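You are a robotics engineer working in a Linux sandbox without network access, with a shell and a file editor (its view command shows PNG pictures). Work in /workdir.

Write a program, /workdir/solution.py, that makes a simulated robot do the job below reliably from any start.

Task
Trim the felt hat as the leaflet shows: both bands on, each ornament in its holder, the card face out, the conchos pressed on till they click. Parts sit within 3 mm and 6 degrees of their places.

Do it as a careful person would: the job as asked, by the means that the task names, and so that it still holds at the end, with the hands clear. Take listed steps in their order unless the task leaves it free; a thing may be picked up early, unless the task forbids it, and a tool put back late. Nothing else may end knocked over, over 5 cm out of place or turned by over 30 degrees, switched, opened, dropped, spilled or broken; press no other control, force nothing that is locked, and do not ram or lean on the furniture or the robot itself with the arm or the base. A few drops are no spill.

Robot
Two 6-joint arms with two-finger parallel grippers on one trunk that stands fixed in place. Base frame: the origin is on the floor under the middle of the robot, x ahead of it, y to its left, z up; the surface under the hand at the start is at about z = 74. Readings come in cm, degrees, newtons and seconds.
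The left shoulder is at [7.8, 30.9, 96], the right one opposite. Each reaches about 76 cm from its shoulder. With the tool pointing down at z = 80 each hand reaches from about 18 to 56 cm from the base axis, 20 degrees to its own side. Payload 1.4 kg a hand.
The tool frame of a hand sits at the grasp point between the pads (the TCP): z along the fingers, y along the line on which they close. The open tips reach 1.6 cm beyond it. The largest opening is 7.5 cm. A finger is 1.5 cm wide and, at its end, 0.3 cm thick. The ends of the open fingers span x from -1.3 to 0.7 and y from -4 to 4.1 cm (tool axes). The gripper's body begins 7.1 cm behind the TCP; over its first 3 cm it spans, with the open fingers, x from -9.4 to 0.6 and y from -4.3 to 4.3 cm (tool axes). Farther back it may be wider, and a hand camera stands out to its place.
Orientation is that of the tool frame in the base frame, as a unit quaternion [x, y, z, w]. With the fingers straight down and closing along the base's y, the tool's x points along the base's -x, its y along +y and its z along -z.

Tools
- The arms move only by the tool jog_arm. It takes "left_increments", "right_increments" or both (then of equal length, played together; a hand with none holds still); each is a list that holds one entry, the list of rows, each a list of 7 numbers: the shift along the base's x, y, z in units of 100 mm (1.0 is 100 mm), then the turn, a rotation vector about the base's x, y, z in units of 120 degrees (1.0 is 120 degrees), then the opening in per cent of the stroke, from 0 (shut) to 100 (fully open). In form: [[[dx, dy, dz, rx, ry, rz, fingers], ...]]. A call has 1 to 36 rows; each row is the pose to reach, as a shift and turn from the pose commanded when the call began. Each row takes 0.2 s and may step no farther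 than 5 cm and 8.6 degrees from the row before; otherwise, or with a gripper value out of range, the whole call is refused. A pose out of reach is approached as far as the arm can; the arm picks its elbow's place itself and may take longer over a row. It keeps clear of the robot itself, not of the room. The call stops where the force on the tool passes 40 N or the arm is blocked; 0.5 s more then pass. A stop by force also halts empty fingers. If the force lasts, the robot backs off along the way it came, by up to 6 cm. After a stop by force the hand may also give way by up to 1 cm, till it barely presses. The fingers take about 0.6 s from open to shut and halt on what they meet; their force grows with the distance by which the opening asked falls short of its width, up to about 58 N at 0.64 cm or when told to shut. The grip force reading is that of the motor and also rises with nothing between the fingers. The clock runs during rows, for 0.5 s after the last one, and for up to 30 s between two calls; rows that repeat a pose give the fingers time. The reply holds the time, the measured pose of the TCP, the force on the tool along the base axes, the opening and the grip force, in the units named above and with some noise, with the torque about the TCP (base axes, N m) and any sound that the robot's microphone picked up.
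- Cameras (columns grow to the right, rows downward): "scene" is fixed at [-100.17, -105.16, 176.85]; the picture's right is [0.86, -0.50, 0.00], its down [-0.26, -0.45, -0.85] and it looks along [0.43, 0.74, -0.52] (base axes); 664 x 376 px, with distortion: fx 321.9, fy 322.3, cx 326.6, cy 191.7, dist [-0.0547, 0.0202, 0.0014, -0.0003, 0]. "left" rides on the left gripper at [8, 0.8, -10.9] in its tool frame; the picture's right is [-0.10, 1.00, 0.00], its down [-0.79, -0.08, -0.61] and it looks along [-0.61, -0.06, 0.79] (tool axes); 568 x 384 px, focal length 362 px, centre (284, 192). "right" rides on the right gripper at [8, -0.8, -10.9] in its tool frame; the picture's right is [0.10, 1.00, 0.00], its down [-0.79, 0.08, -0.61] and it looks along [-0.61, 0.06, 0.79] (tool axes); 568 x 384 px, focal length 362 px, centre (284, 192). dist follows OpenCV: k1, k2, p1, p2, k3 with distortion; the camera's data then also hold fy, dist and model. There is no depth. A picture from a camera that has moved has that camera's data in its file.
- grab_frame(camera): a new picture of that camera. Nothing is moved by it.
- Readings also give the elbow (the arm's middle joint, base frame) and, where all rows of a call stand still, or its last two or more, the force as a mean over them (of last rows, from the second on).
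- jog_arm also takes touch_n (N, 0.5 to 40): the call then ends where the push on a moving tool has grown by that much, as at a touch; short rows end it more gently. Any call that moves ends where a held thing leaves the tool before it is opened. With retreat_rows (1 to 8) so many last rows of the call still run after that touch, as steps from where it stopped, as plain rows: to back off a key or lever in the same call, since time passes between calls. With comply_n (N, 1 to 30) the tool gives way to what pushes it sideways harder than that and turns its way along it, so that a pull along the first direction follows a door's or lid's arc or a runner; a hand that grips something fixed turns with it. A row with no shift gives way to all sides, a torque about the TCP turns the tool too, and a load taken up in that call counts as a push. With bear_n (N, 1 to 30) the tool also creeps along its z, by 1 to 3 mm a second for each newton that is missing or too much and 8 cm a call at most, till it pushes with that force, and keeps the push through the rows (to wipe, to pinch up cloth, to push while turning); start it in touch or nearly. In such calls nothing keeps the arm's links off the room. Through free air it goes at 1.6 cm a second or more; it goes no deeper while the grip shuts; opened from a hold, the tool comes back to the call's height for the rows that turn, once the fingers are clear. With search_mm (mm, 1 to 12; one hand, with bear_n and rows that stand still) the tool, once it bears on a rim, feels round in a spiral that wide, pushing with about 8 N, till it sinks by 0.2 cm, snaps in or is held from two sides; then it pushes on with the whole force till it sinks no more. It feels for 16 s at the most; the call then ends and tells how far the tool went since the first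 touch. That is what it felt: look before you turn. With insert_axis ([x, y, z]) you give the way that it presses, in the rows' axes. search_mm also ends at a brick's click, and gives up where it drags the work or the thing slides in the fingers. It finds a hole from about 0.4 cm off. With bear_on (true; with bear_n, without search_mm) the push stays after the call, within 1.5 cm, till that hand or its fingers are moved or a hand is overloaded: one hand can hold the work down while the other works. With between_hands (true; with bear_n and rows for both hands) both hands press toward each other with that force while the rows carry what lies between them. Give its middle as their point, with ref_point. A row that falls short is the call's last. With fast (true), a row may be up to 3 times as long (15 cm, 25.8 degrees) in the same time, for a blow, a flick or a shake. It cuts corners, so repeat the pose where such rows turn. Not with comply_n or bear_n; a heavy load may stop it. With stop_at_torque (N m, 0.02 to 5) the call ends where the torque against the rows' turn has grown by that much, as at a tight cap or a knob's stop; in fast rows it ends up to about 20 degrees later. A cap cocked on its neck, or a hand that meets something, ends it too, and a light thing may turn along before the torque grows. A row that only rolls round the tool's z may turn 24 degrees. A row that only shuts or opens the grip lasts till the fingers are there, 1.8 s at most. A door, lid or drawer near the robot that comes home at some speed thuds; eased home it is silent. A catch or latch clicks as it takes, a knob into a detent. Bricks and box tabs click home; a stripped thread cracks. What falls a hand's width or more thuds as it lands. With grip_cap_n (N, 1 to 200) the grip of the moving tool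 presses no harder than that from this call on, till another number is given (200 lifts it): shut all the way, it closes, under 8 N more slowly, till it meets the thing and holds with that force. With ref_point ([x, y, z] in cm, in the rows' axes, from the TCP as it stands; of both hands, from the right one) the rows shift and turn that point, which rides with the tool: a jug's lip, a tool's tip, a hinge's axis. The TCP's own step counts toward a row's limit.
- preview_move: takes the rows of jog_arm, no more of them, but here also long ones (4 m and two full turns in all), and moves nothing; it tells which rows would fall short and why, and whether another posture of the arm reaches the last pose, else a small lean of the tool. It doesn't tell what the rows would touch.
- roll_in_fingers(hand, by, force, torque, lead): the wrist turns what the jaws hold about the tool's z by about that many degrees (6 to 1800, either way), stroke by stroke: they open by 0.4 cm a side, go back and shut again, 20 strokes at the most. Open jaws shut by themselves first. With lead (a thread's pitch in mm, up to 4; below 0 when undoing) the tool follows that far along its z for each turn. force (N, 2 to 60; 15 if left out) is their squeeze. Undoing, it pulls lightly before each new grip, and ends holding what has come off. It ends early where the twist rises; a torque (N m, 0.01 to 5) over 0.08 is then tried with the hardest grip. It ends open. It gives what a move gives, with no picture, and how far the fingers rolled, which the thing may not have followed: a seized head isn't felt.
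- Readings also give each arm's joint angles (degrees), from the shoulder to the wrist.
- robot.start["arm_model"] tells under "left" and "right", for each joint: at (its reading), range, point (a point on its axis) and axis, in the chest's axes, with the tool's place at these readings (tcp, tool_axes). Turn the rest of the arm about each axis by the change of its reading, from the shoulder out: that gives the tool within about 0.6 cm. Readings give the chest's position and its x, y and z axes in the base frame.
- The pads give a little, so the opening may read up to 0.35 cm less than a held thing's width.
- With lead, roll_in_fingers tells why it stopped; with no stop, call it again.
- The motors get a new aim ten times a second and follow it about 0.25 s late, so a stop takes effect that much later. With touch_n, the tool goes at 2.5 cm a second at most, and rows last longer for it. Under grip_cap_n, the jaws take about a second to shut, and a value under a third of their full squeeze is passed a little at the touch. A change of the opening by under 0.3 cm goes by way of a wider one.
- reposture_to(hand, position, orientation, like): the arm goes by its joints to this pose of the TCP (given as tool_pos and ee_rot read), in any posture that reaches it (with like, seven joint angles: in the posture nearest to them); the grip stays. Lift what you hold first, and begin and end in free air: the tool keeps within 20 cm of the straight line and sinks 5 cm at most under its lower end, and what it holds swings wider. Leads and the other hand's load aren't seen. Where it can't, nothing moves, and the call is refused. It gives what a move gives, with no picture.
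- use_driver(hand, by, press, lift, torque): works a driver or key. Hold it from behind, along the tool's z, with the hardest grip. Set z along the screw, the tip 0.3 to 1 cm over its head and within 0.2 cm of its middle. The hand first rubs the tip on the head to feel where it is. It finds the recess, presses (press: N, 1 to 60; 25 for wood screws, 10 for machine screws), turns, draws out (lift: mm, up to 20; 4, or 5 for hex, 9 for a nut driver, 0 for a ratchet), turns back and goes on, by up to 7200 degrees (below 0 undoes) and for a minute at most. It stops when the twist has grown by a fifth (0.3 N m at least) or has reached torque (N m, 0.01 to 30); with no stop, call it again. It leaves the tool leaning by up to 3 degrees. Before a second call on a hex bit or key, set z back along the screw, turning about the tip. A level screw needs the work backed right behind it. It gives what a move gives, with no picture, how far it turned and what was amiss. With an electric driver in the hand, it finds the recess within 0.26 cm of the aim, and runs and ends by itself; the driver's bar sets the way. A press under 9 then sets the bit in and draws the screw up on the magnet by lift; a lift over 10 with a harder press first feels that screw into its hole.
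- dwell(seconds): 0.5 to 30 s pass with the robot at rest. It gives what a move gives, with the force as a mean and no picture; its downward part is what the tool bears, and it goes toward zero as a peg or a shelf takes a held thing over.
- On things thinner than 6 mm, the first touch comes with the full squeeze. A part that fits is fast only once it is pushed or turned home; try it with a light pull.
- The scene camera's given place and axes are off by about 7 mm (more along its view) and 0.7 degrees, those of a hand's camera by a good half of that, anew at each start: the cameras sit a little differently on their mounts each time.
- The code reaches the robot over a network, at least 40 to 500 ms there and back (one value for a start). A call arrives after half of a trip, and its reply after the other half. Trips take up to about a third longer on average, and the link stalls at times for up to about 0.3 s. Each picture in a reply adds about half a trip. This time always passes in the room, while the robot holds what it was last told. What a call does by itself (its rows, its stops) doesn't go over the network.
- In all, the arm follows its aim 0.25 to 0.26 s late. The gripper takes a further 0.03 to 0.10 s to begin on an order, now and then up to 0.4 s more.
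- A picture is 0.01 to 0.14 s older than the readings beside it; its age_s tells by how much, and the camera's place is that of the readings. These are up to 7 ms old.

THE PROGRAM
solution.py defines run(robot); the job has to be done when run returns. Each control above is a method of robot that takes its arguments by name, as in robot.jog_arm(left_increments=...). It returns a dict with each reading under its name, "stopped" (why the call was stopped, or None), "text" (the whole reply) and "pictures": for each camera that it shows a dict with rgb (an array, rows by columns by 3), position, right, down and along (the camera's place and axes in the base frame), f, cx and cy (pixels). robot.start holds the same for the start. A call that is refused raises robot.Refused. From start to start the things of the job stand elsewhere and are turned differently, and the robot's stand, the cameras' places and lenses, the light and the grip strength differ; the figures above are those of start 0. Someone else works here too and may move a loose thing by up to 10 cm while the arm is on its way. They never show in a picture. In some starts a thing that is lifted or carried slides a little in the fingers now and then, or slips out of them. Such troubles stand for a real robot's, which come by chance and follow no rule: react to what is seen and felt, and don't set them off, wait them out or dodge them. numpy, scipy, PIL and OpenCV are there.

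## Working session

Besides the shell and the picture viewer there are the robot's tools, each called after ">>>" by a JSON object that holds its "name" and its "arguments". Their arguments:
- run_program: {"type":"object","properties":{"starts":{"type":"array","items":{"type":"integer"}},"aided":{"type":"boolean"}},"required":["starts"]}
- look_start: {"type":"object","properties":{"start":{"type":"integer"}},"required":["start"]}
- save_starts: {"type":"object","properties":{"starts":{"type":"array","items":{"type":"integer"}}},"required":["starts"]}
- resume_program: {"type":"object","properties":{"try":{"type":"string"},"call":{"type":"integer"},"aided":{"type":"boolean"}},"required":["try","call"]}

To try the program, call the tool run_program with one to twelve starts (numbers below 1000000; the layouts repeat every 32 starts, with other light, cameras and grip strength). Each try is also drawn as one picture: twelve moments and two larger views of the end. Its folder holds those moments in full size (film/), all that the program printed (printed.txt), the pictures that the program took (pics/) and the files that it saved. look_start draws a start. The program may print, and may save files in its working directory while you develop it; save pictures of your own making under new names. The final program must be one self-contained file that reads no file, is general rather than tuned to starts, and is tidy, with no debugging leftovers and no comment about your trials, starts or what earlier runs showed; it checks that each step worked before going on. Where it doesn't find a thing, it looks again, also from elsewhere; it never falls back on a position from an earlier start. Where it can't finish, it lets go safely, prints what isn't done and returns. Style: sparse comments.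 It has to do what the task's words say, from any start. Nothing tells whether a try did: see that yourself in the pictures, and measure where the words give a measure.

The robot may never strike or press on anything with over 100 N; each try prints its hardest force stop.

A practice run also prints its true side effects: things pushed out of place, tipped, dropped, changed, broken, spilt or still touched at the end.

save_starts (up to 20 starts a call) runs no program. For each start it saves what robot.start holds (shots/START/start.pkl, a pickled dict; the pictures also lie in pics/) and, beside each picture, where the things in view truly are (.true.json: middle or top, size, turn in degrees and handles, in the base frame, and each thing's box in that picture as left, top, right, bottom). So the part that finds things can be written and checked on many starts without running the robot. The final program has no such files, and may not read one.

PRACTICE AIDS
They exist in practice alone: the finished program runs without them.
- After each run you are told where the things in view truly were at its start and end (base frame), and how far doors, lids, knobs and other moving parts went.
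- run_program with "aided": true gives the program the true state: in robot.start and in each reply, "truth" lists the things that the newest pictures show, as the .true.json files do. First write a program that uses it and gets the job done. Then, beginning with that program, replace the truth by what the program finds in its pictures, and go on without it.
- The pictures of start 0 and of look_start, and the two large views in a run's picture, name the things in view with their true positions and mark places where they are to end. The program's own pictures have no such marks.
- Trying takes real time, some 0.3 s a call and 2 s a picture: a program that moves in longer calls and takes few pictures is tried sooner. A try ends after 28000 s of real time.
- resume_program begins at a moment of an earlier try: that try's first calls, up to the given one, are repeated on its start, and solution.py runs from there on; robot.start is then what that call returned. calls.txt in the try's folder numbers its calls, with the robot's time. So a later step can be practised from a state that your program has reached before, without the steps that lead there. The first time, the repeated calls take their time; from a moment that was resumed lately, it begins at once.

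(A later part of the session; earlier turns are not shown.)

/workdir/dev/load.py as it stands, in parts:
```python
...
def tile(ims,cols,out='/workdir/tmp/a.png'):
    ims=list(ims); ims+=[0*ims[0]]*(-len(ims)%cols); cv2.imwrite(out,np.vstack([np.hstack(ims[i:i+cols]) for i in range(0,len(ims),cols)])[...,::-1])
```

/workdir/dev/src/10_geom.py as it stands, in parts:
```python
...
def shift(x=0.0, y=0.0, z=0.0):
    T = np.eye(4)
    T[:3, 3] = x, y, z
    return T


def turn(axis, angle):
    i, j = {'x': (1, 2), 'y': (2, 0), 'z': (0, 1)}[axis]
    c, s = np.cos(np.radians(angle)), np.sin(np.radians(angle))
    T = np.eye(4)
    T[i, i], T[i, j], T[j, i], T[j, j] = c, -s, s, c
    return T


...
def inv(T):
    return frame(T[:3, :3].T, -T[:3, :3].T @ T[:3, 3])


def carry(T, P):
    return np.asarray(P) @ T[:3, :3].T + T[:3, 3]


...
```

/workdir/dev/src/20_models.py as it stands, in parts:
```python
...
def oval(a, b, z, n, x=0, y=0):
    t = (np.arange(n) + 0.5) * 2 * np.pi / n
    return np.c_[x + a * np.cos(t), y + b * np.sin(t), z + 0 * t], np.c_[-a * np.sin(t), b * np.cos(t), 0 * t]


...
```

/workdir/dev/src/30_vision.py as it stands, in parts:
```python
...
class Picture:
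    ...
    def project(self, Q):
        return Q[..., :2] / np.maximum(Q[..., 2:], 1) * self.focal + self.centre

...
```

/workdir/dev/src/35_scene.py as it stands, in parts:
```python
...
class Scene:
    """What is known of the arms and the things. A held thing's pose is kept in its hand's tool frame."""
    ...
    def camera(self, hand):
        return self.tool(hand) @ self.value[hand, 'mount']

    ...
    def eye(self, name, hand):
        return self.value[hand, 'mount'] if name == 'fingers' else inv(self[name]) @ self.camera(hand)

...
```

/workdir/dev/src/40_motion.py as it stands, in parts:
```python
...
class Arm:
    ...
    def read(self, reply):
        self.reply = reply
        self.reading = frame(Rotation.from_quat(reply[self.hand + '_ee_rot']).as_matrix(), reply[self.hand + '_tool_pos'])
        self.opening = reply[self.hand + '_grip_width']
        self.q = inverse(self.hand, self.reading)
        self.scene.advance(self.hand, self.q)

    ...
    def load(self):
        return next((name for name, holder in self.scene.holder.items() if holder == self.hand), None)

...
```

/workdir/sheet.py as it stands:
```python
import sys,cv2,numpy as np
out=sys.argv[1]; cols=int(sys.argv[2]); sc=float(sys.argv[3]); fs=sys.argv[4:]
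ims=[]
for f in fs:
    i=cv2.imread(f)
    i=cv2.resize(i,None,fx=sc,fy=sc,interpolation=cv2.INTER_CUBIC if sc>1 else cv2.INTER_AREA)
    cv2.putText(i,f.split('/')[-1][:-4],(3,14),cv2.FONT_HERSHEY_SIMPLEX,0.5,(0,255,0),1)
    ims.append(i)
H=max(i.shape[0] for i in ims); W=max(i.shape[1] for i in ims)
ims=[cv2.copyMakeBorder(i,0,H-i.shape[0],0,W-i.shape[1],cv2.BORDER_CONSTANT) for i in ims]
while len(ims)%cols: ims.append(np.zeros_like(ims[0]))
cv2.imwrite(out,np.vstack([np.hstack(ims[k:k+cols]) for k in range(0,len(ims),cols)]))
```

>>> {"name": "resume_program", "arguments": {"try": "011_start7", "call": 108, "aided": true}}

```text
start 7: the program ran to its end; ended at 250 s after 73 calls; force stops 0; side effects: none; picture: runs/012_start7/film.png
truly, at the start (base frame, cm): western felt hat middle [38.0, -7.4, 79.6], turned -90.0 degrees; leather hat band middle [28.8, 22.6, 76.2], turned -90.0 degrees; turquoise bead hat band middle [28.7, -40.0, 76.0], turned -94.0 degrees; barred pheasant feather middle [44.1, 25.8, 82.6], turned -90.0 degrees; teal feather middle [44.4, 14.2, 82.0], turned -90.0 degrees; red feather middle [44.2, 31.6, 81.4], turned -90.0 degrees; dried button flower middle [44.2, 20.0, 80.3], turned -90.0 degrees; star hat pick middle [44.4, -49.6, 78.7], turned -94.0 degrees; heart hat pick middle [45.3, -38.1, 78.5], turned -94.0 degrees; daisy hat pick middle [44.8, -43.8, 78.6], turned -94.0 degrees; small playing card middle [45.4, -32.4, 77.8], turned -94.0 degrees; silver concho middle [35.9, 44.2, 74.5], turned 46.0 degrees; silver concho middle [25.9, 39.5, 74.5], turned 126.0 degrees; hat pick board middle [33.2, -40.3, 75.5], turned -94.0 degrees; feather board middle [32.5, 23.0, 75.9], turned -90.0 degrees
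truly, at the end (base frame, cm): western felt hat middle [38.1, -7.7, 79.6], turned -90.0 degrees; leather hat band middle [37.6, -7.8, 75.9], turned -94.0 degrees; turquoise bead hat band middle [38.1, -7.8, 77.7], turned -94.0 degrees; barred pheasant feather middle [45.3, 38.1, 82.6], turned -95.0 degrees; teal feather middle [48.7, 27.0, 82.0], turned -73.0 degrees; red feather middle [43.3, 43.6, 81.4], turned -73.0 degrees; star hat pick middle [44.5, -49.6, 78.7], turned -94.0 degrees; heart hat pick middle [45.3, -38.1, 78.5], turned -94.0 degrees; daisy hat pick middle [44.9, -43.8, 78.6], turned -94.0 degrees; small playing card middle [45.5, -32.4, 77.8], turned -94.0 degrees; hat pick board middle [33.2, -40.3, 75.5], turned -94.0 degrees; feather board middle [34.7, 31.9, 75.9], turned -73.0 degrees
[9 138s] left {'feather board': (94, 101), 'fingers': (0, 70), 'hat': (14, 14)}
[15 148s] right {'pick board': (88, 97), 'fingers': (55, 70), 'hat': (53, 56), 'bead band': (0, 16)}
[17 152s] left -8.7
[19 153s] left -2.9
[21 155s] left 2.9
[23 157s] left 8.7
[29 170s] concho [35.9, 44.2, 74.5]
[31 173s] concho [35.9, 44.2, 74.5]
[33 176s] concho [35.9, 44.2, 74.5]
[36 183s] right -8.7
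[38 185s] right -2.9
[40 187s] right 2.9
[42 188s] right 8.7
[49 206s] left {'hat': (44, 75), 'leather band': (33, 69), 'bead band': (27, 48)}
[49 206s] skip Failed('tight')
[49 206s] left None
[51 208s] left {'hat': (42, 71), 'leather band': (0, 63), 'bead band': (0, 28)}
[53 211s] left {'hat': (45, 55), 'leather band': (36, 57), 'bead band': (0, 72)}
[55 214s] left {'hat': (43, 45), 'leather band': (36, 53), 'bead band': (37, 70)}
[57 216s] left {'hat': (54, 55), 'leather band': (38, 44), 'bead band': (23, 42)}
[59 220s] left {'hat': (66, 76), 'leather band': (73, 85), 'bead band': (0, 68)}
[62 230s] right {'hat': (58, 87), 'leather band': (0, 82), 'bead band': (0, 46)}
[62 230s] skip Failed('tight')
[62 230s] right None
[64 233s] right {'hat': (56, 88), 'leather band': (0, 60), 'bead band': (0, 26)}
[66 236s] right {'hat': (41, 44), 'leather band': (33, 50), 'bead band': (0, 70)}
[68 239s] right {'hat': (42, 45), 'leather band': (28, 40), 'bead band': (36, 72)}
[70 241s] right {'hat': (75, 79), 'leather band': (28, 39), 'bead band': (26, 48)}
[72 245s] right {'hat': (61, 67), 'leather band': (68, 86), 'bead band': (0, 70)}
```

>>> {"name": "run_program", "arguments": {"starts": [0], "aided": true}}

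```text
start 0: the program ran to its end; ended at 116 s after 119 calls; force stops 0; side effects: none; picture: runs/013_start0/film.png
truly, at the start (base frame, cm): western felt hat middle [38.7, -17.4, 79.6], turned 90.0 degrees; leather hat band middle [33.8, 12.6, 76.2], turned -90.0 degrees; turquoise bead hat band middle [33.7, -48.8, 76.0], turned -88.0 degrees; barred pheasant feather middle [49.1, 15.8, 82.6], turned -90.0 degrees; teal feather middle [49.4, 4.2, 82.0], turned -90.0 degrees; red feather middle [49.2, 21.6, 81.4], turned -90.0 degrees; dried button flower middle [49.2, 10.0, 80.3], turned -90.0 degrees; star hat pick middle [50.5, -56.6, 78.7], turned -87.0 degrees; heart hat pick middle [50.0, -45.0, 78.5], turned -88.0 degrees; daisy hat pick middle [50.3, -50.8, 78.6], turned -87.0 degrees; small playing card middle [49.5, -39.4, 77.8], turned -88.0 degrees; silver concho middle [26.5, 27.3, 74.5], turned -142.0 degrees; hat pick board middle [38.2, -48.6, 75.5], turned -88.0 degrees; feather board middle [37.5, 13.0, 75.9], turned -90.0 degrees; hat trimming leaflet middle [70.9, -20.8, 87.3], turned -104.0 degrees
truly, at the end (base frame, cm): western felt hat middle [38.7, -17.3, 79.6], turned 90.0 degrees; leather hat band middle [33.8, 12.6, 76.2], turned -90.0 degrees; turquoise bead hat band middle [33.7, -48.8, 76.0], turned -88.0 degrees; barred pheasant feather middle [49.1, 15.8, 82.6], turned -90.0 degrees; teal feather middle [49.4, 4.2, 82.0], turned -90.0 degrees; red feather middle [49.2, 21.6, 81.4], turned -90.0 degrees; dried button flower middle [49.2, 10.0, 80.3], turned -90.0 degrees; star hat pick middle [50.5, -56.6, 78.7], turned -87.0 degrees; daisy hat pick middle [50.3, -50.8, 78.6], turned -87.0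 degrees; small playing card middle [49.5, -39.4, 77.8], turned -88.0 degrees; silver concho middle [60.1, 9.8, 74.5], turned -86.0 degrees; silver concho middle [26.5, 27.3, 74.5], turned -142.0 degrees; silver concho middle [64.9, 10.6, 74.5], turned -38.0 degrees; hat pick board middle [38.2, -48.6, 75.5], turned -88.0 degrees; hat trimming leaflet middle [70.9, -20.8, 87.3], turned -104.0 degrees; feather board middle [37.5, 13.0, 75.9], turned -90.0 degrees
[6 12s] left {'feather board': (86, 94), 'fingers': (61, 70), 'leather band': (101, 111)}
[12 24s] right {'pick board': (88, 96), 'fingers': (68, 70), 'hat': (29, 45), 'bead band': (75, 78)}
[23 40s] 0 0 [12.2  12.7   5.2  11.8  12.68  8.6  11.4  12.65 10.  ] [ 0.1  -0.04 12.64]
[34 48s] 3 0 [12.2  12.65  4.7  11.8  12.65  8.8  11.4  12.62 11.4 ] [ 3.05  0.02 12.6 ]
[50 60s] 5 0 [12.2  12.71  5.8  11.8  12.68 10.7  11.4  12.64 11.5 ] [ 5.05  0.04 12.61]
[64 70s] 6.5 0 [12.2  12.71  7.2  11.8  12.69  9.1  11.4  12.68 11.3 ] [ 6.55  0.08 12.65]
[75 80s] 0 2 [12.2  12.74  6.6  11.8  12.71  9.5  11.4  12.67 14.  ] [-0.03  2.14 12.64]
[91 92s] 0 3.5 [12.2  12.66  5.5  11.8  12.63 10.1  11.4  12.62 12.1 ] [ 0.11  3.47 12.58]
[103 101s] 0 5 [12.2  12.63  7.7  11.8  12.64 10.7  11.4  12.59 13.  ] [-0.07  5.05 12.55]
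[117 114s] [ 3.2   3.11  2.3   2.9   2.89  1.4   2.6   2.47  2.6   2.3   2.01  1.8   2.    2.04 -1.5   1.7   1.89  6.5   1.4   1.89  6.9   1.1   1.88  8.3   0.8   1.84  9.5   0.5   1.83 12.  ]
```

```bash
cd /workdir && P=runs/012_start7/pics && ls $P | grep png | tr '\n' ' ' && python3 - <<'E'
import pickle
L=pickle.load(open('/workdir/runs/012_start7/log.pkl','rb'))
last=None
for e in L['log']:
    for t in e['r'].get('truth',[]):
        if t['name']=='feather board' and t['centre']!=last: last=t['centre']; print(e['n'],t['centre'],t['yaw'])
    if 'left_wrist_force' in e['r'] and e['n']<36: print('  ',e['n'],e['r']['left_tool_pos'],e['r']['left_wrist_force'])
E
```

```text
130_scene.png 131_left.png 132_right.png 134_left.png 136_left.png 139_left.png 141_right.png 144_right.png 146_right.png 149_left.png 151_left.png 153_left.png 155_left.png 158_left.png 160_left.png 163_left.png 165_left.png 167_left.png 171_right.png 173_right.png 175_right.png 177_right.png 180_right.png 182_right.png 186_left.png 188_left.png 190_left.png 192_left.png 194_left.png 197_left.png 200_right.png 203_right.png 205_right.png 207_right.png 209_right.png 211_right.png 1 [32.5, 23.0, 75.9] -90.0
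   4 [27.47, 22.92, 99.05] [-3.9, 2.2, -2.9]
   6 [30.82, 26.44, 92.96] [-0.4, -1.3, 2.9]
   8 [30.61, 18.32, 93.1] [-0.9, 1.4, -0.9]
   10 [30.64, 18.3, 93.11] [-1.3, 1.3, -1.6]
   12 [30.65, 18.28, 93.12] [-2.2, 1.5, -1.3]
   14 [30.67, 18.26, 93.15] [-1.6, 1.0, -1.4]
   16 [35.08, 31.05, 88.57] [4.1, 0.0, 1.0]
   18 [35.3, 24.87, 88.41] [-3.2, 2.0, -1.4]
   20 [35.51, 19.02, 88.51] [-2.8, 2.7, -1.9]
   22 [35.35, 13.47, 88.39] [-2.3, 3.6, -2.0]
   24 [37.31, 29.37, 93.19] [-1.8, -1.2, -1.5]
   26 [37.93, 15.4, 93.03] [-5.2, 3.3, -1.5]
28 [34.7, 31.7, 75.9] -74.0
   28 [40.24, 41.22, 83.34] [-0.8, -7.9, 20.3]
30 [34.7, 31.9, 75.9] -73.0
   30 [32.4, 43.13, 80.29] [3.6, 1.4, -1.2]
   32 [33.4, 38.51, 80.81] [4.4, 1.8, -1.5]
   34 [24.12, 41.89, 100.25] [0.3, -0.4, -2.6]
   35 [24.07, 41.87, 100.27] [0.6, -1.2, -2.2]
```

```bash
cd /workdir && P=runs/012_start7/pics && python3 sheet.py tmp/a.png 3 1 $P/149_left.png $P/151_left.png $P/153_left.png $P/155_left.png $P/160_left.png $P/165_left.png $P/171_right.png $P/173_right.png $P/175_right.png $P/177_right.png $P/180_right.png $P/167_left.png && python3 sheet.py tmp/b.png 3 1 $P/186_left.png $P/188_left.png $P/190_left.png $P/192_left.png $P/197_left.png $P/200_right.png $P/203_right.png $P/207_right.png $P/209_right.png
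```

```text
(no output)
```

View /workdir/tmp/a.png

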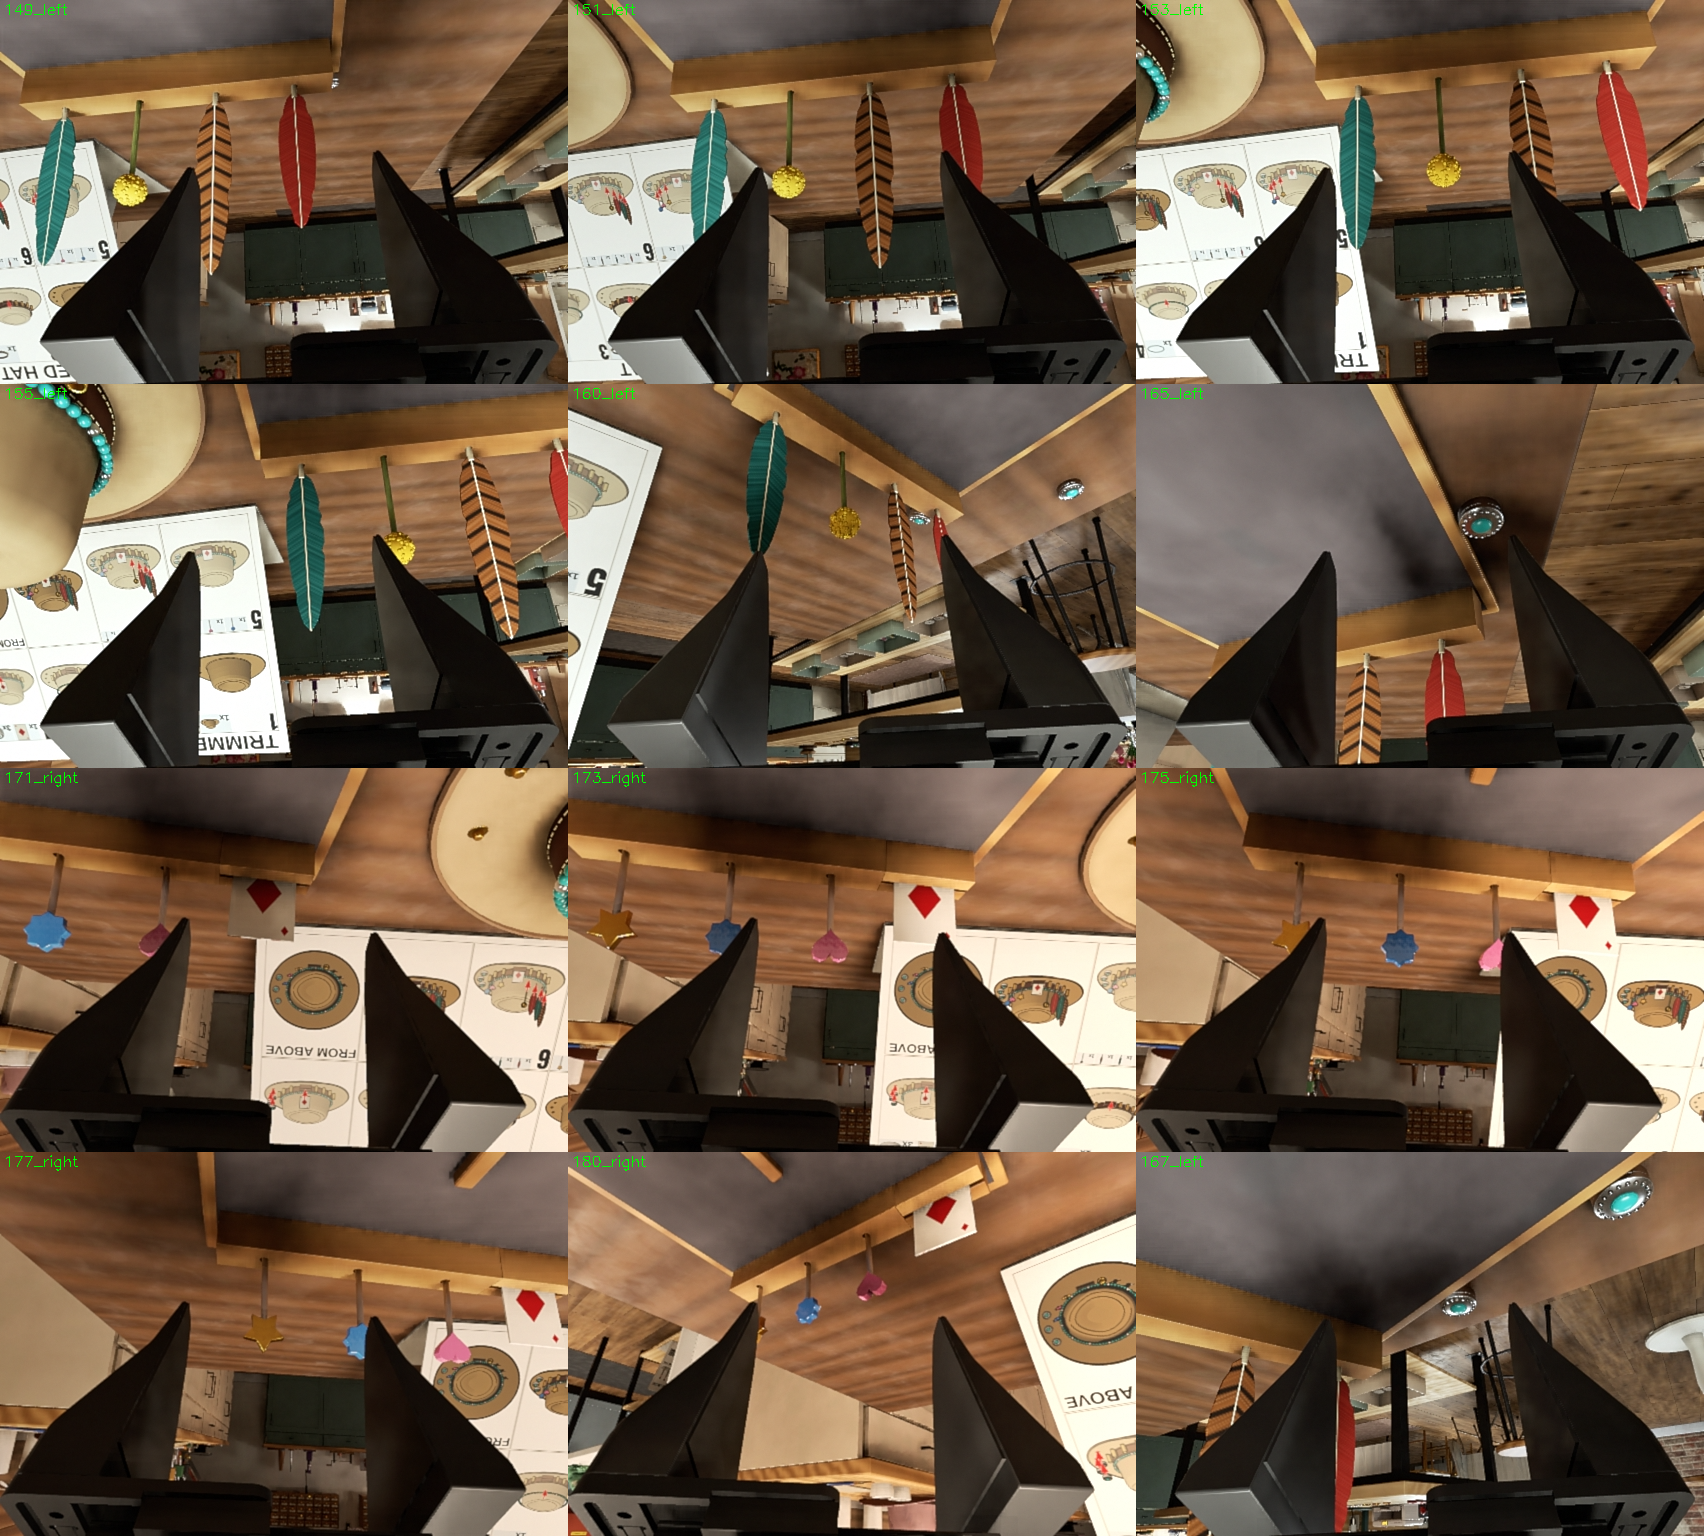

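View /workdir/tmp/b.png

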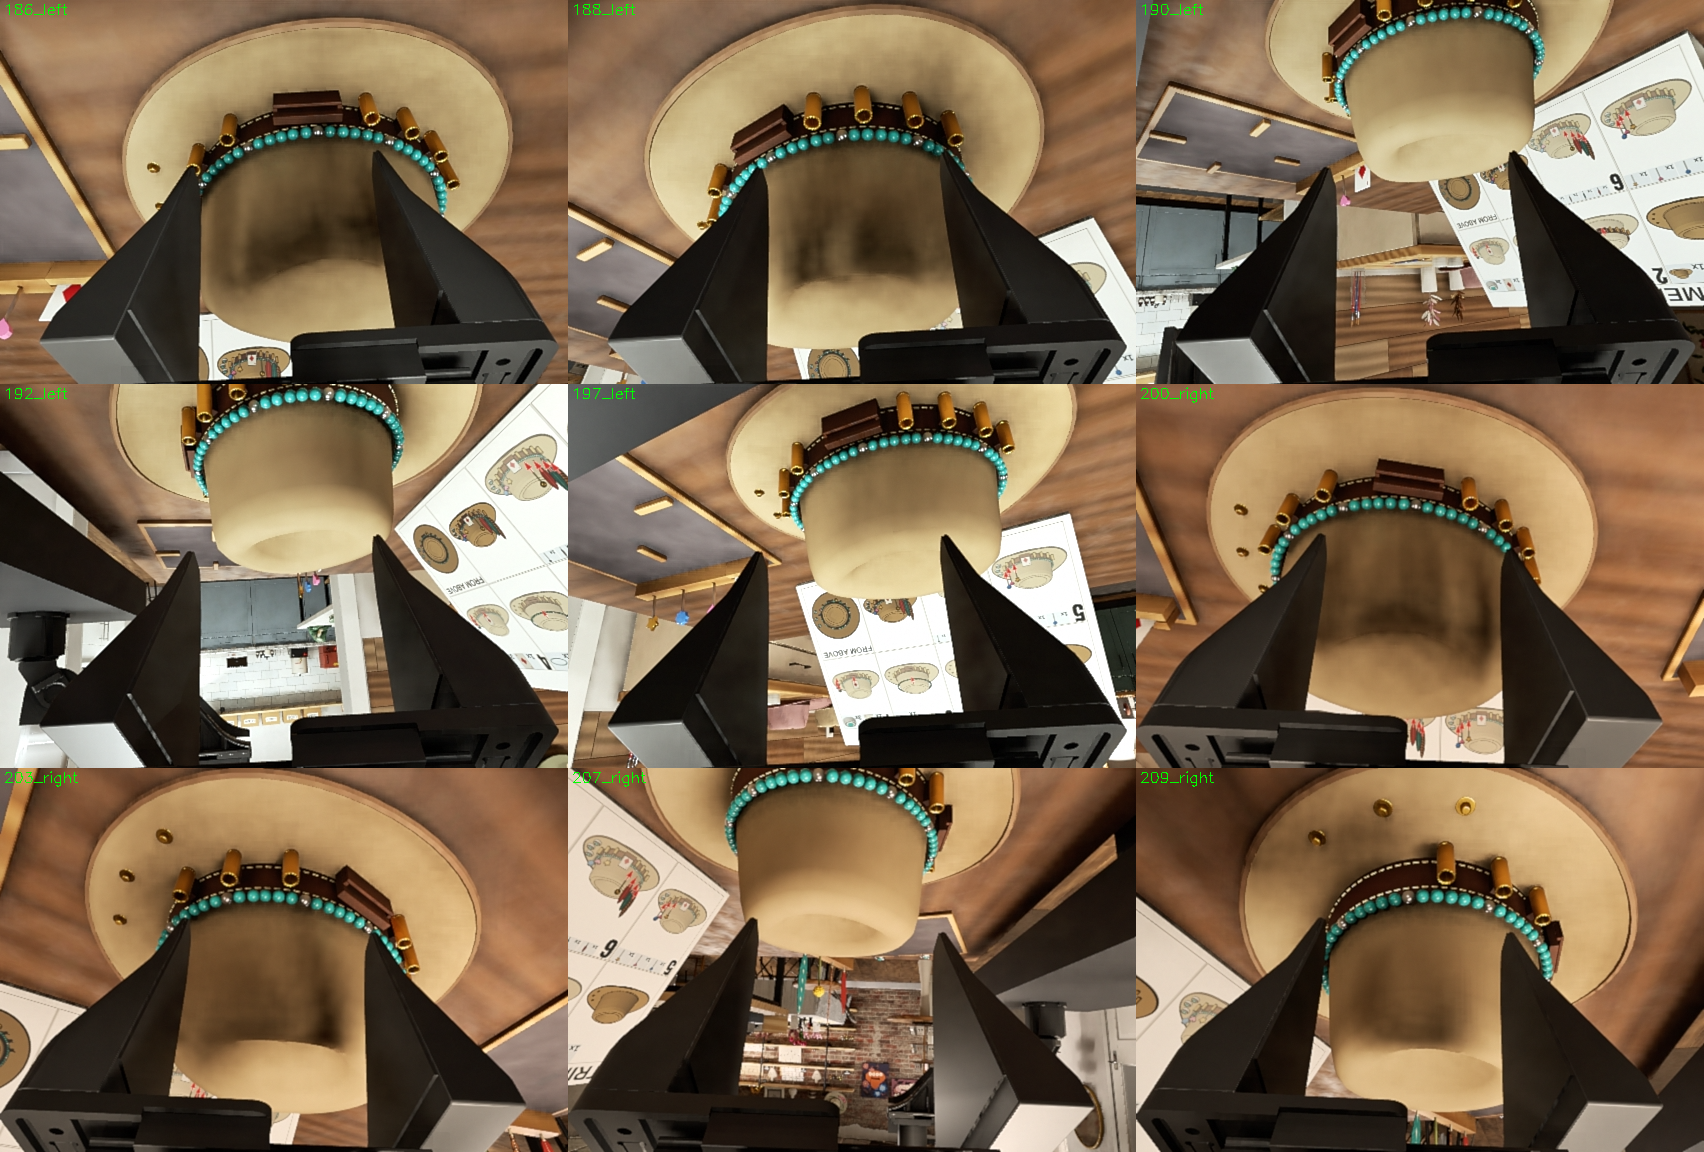

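```bash
cd /workdir && cat >> dev/load.py <<'E'
import json
from PIL import Image
def shots(run):
    """the logged looks of a run: dicts with .pic (Picture), .sc (Scene without cov)"""
    L=pickle.load(open(f'/workdir/runs/{run}/log.pkl','rb'))
    grabs=[e['n'] for e in L['log'] if e['name']=='grab_frame']
    files=sorted(f for f in glob.glob(f'/workdir/runs/{run}/pics/*.png') if not os.path.basename(f).startswith('000_'))
    files.sort(key=lambda f:int(os.path.basename(f).split('_')[0])); files=dict(zip(grabs,files[-len(grabs):]))
    out=[]
    for s in L['shots']:
        f=files[s['n']]; j=json.load(open(f[:-4]+'.json')); rgb=np.array(Image.open(f).convert('RGB'))
        k=lambda *a: next(j[x] for x in a if x in j)
        s['data']=dict(rgb=rgb,f=k('f','fx'),cx=j['cx'],cy=j['cy']); s['file']=os.path.basename(f)[:-4]
        s['pic']=Picture(s['hand'],s['data'],s['q'],s['opening']); sc=Scene(); sc.__dict__.update(s['scene'])
        if 'cov' not in s['scene']: sc.cov=np.zeros((6*len(sc.slot),)*2)
        s['sc']=sc; s['tr']={t['name']:t for t in s.get('truth') or []}; out.append(s)
    return out,L
def rectify(s,T,xr,zr,k=40,grid=True):
    """picture on the plane y=0 of frame T"""
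    x,z=np.meshgrid(np.arange(xr[0],xr[1],1/k),np.arange(zr[1],zr[0],-1/k))
    u=s['pic'].project(carry(inv(s['sc'].camera(s['hand']))@T,np.stack([x,0*x,z],-1))).astype(np.float32)
    I=cv2.remap(s['data']['rgb'],u[...,0],u[...,1],cv2.INTER_CUBIC)
    if grid:
        for a in range(int(np.ceil(xr[0])),int(np.ceil(xr[1]))):
            for b in range(int(np.ceil(zr[0])),int(np.ceil(zr[1]))):
                cv2.circle(I,(int(round((a-xr[0])*k)),int(round((zr[1]-b)*k))),1,(0,255,0),-1)
        for b in range(int(np.ceil(zr[0])),int(np.ceil(zr[1]))): cv2.putText(I,str(b),(0,int((zr[1]-b)*k)+4),0,.4,(255,255,255),1)
    return I
E
cat runs/012_start7/pics/149_left.json; cat > dev/r1.py <<'E'
exec(open('/workdir/dev/load.py').read())
S,L=shots('012_start7'); S={s['file']:s for s in S}
a=[rectify(S[f],S[f]['sc']['feather board']@shift(x,11.78,0),(-2,2),(3,17),56) for f,x in (('149_left',-8.7),('151_left',-2.9),('153_left',2.9),('155_left',8.7))]
b=[rectify(S[f],S[f]['sc']['pick board']@shift(x,11.78,0),(-2.5,2.5),(2,9),112) for f,x in (('175_right',-8.0),('173_right',-2.2),('175_right',3.5),('177_right',9.3))]
tile(a,4); tile([cv2.resize(i,None,fx=.7,fy=.7,interpolation=cv2.INTER_AREA) for i in b],4,'/workdir/tmp/b.png')
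E
export OMP_NUM_THREADS=1; python3 dev/r1.py
```

```text
{"position": [22.37, 32.09, 93.2], "right": [0.0975, 0.9945, 0.0365], "down": [0.3181, -0.0658, 0.9458], "along": [0.943, -0.0806, -0.3228], "f": 361.8, "cx": 284.0, "cy": 192.0, "age_s": 0.108}
```

View /workdir/tmp/a.png

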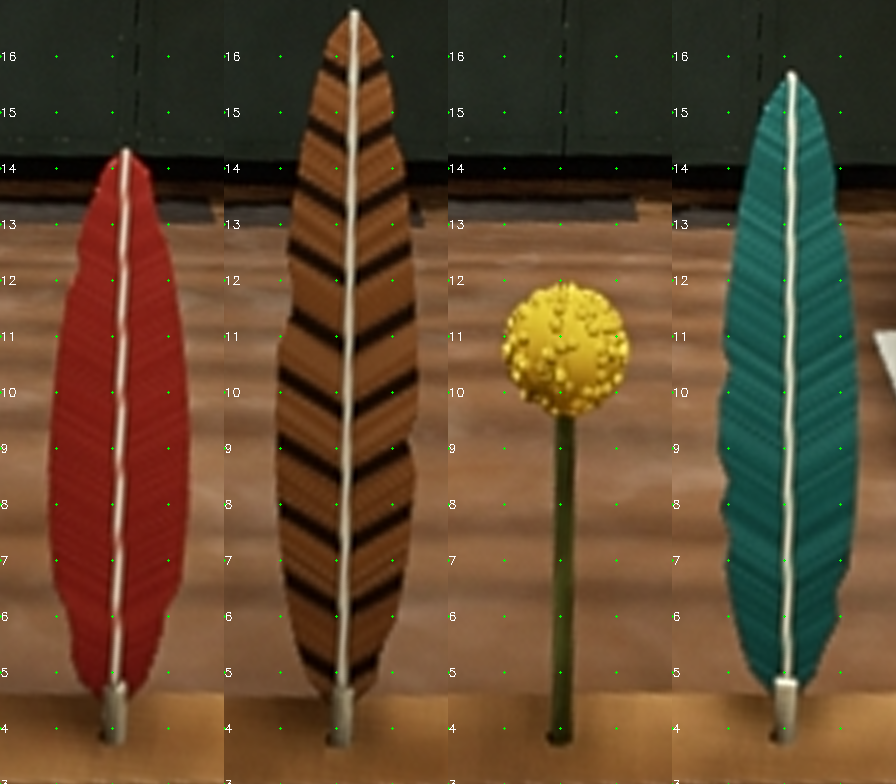

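View /workdir/tmp/b.png

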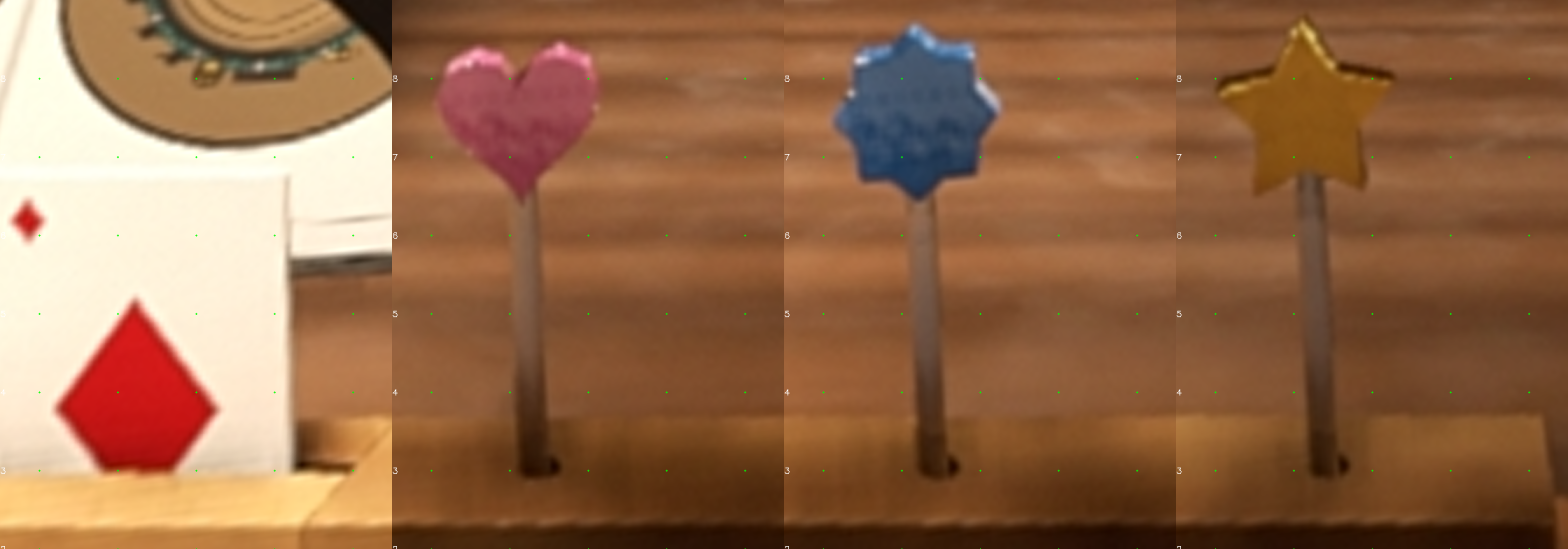

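```bash
cd /workdir && cat > dev/r2.py <<'E'
exec(open('/workdir/dev/load.py').read())
S,L=shots('012_start7'); S={s['file']:s for s in S}
S2,L=shots('011_start7'); S.update({'b'+s['file']:s for s in S2})
H=turn('x',-90)
a=[rectify(S[f],S[f]['sc']['leather band']@shift(z=2.8)@H,(-4.5,3.5),(-11.5,-7.5),75) for f in ('b005_left','b007_left','186_left','200_right')]
a+=[rectify(S[f],S[f]['sc']['leather band']@shift(y=-9.9),(-4.5,3.5),(-.5,3.5),75) for f in ('186_left','197_left')]
tile(a,2)
b=[]
for f,yaw in (('192_left',100),('197_left',-20),('207_right',80)):
    s=S[f]; c=carry(inv(s['sc']['hat']),s['sc'].camera(s['hand'])[:3,3]); yaw=np.degrees(np.arctan2(c[1],c[0]))+90; print(f,c,yaw)
    I=cv2.resize(s['data']['rgb'],None,fx=3,fy=3,interpolation=cv2.INTER_CUBIC)
    for z,t in ((3,.27),(5,.48),(7,.69),(9,.9),(10,1.05),(10.7,1.4),(11.2,2.3)):
        u=s['pic'].project(carry(inv(s['sc'].eye('hat',s['hand'])),oval(9.7-t,8.35-t,z,200)[0]))
        for p in u: cv2.circle(I,tuple(np.rint((p+.5)*3-.5).astype(int)),1,(255,0,0),-1)
    b.append(I[:660,450:1350])
s=S['165_left']; b.append(cv2.resize(np.hstack([s['data']['rgb'][90:190,310:380],S['b030_left']['data']['rgb'][0:100,430:500]]),(900,660),interpolation=cv2.INTER_CUBIC))
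tile(b,2,'/workdir/tmp/b.png')
E
export OMP_NUM_THREADS=1; python3 dev/r2.py
```

```text
192_left [-29.27  -5.52  19.51] -79.32720342146493
197_left [ -8.41 -28.89  23.34] -16.23092442212156
207_right [29.1  -5.13 19.4 ] 80.00735372456242
```

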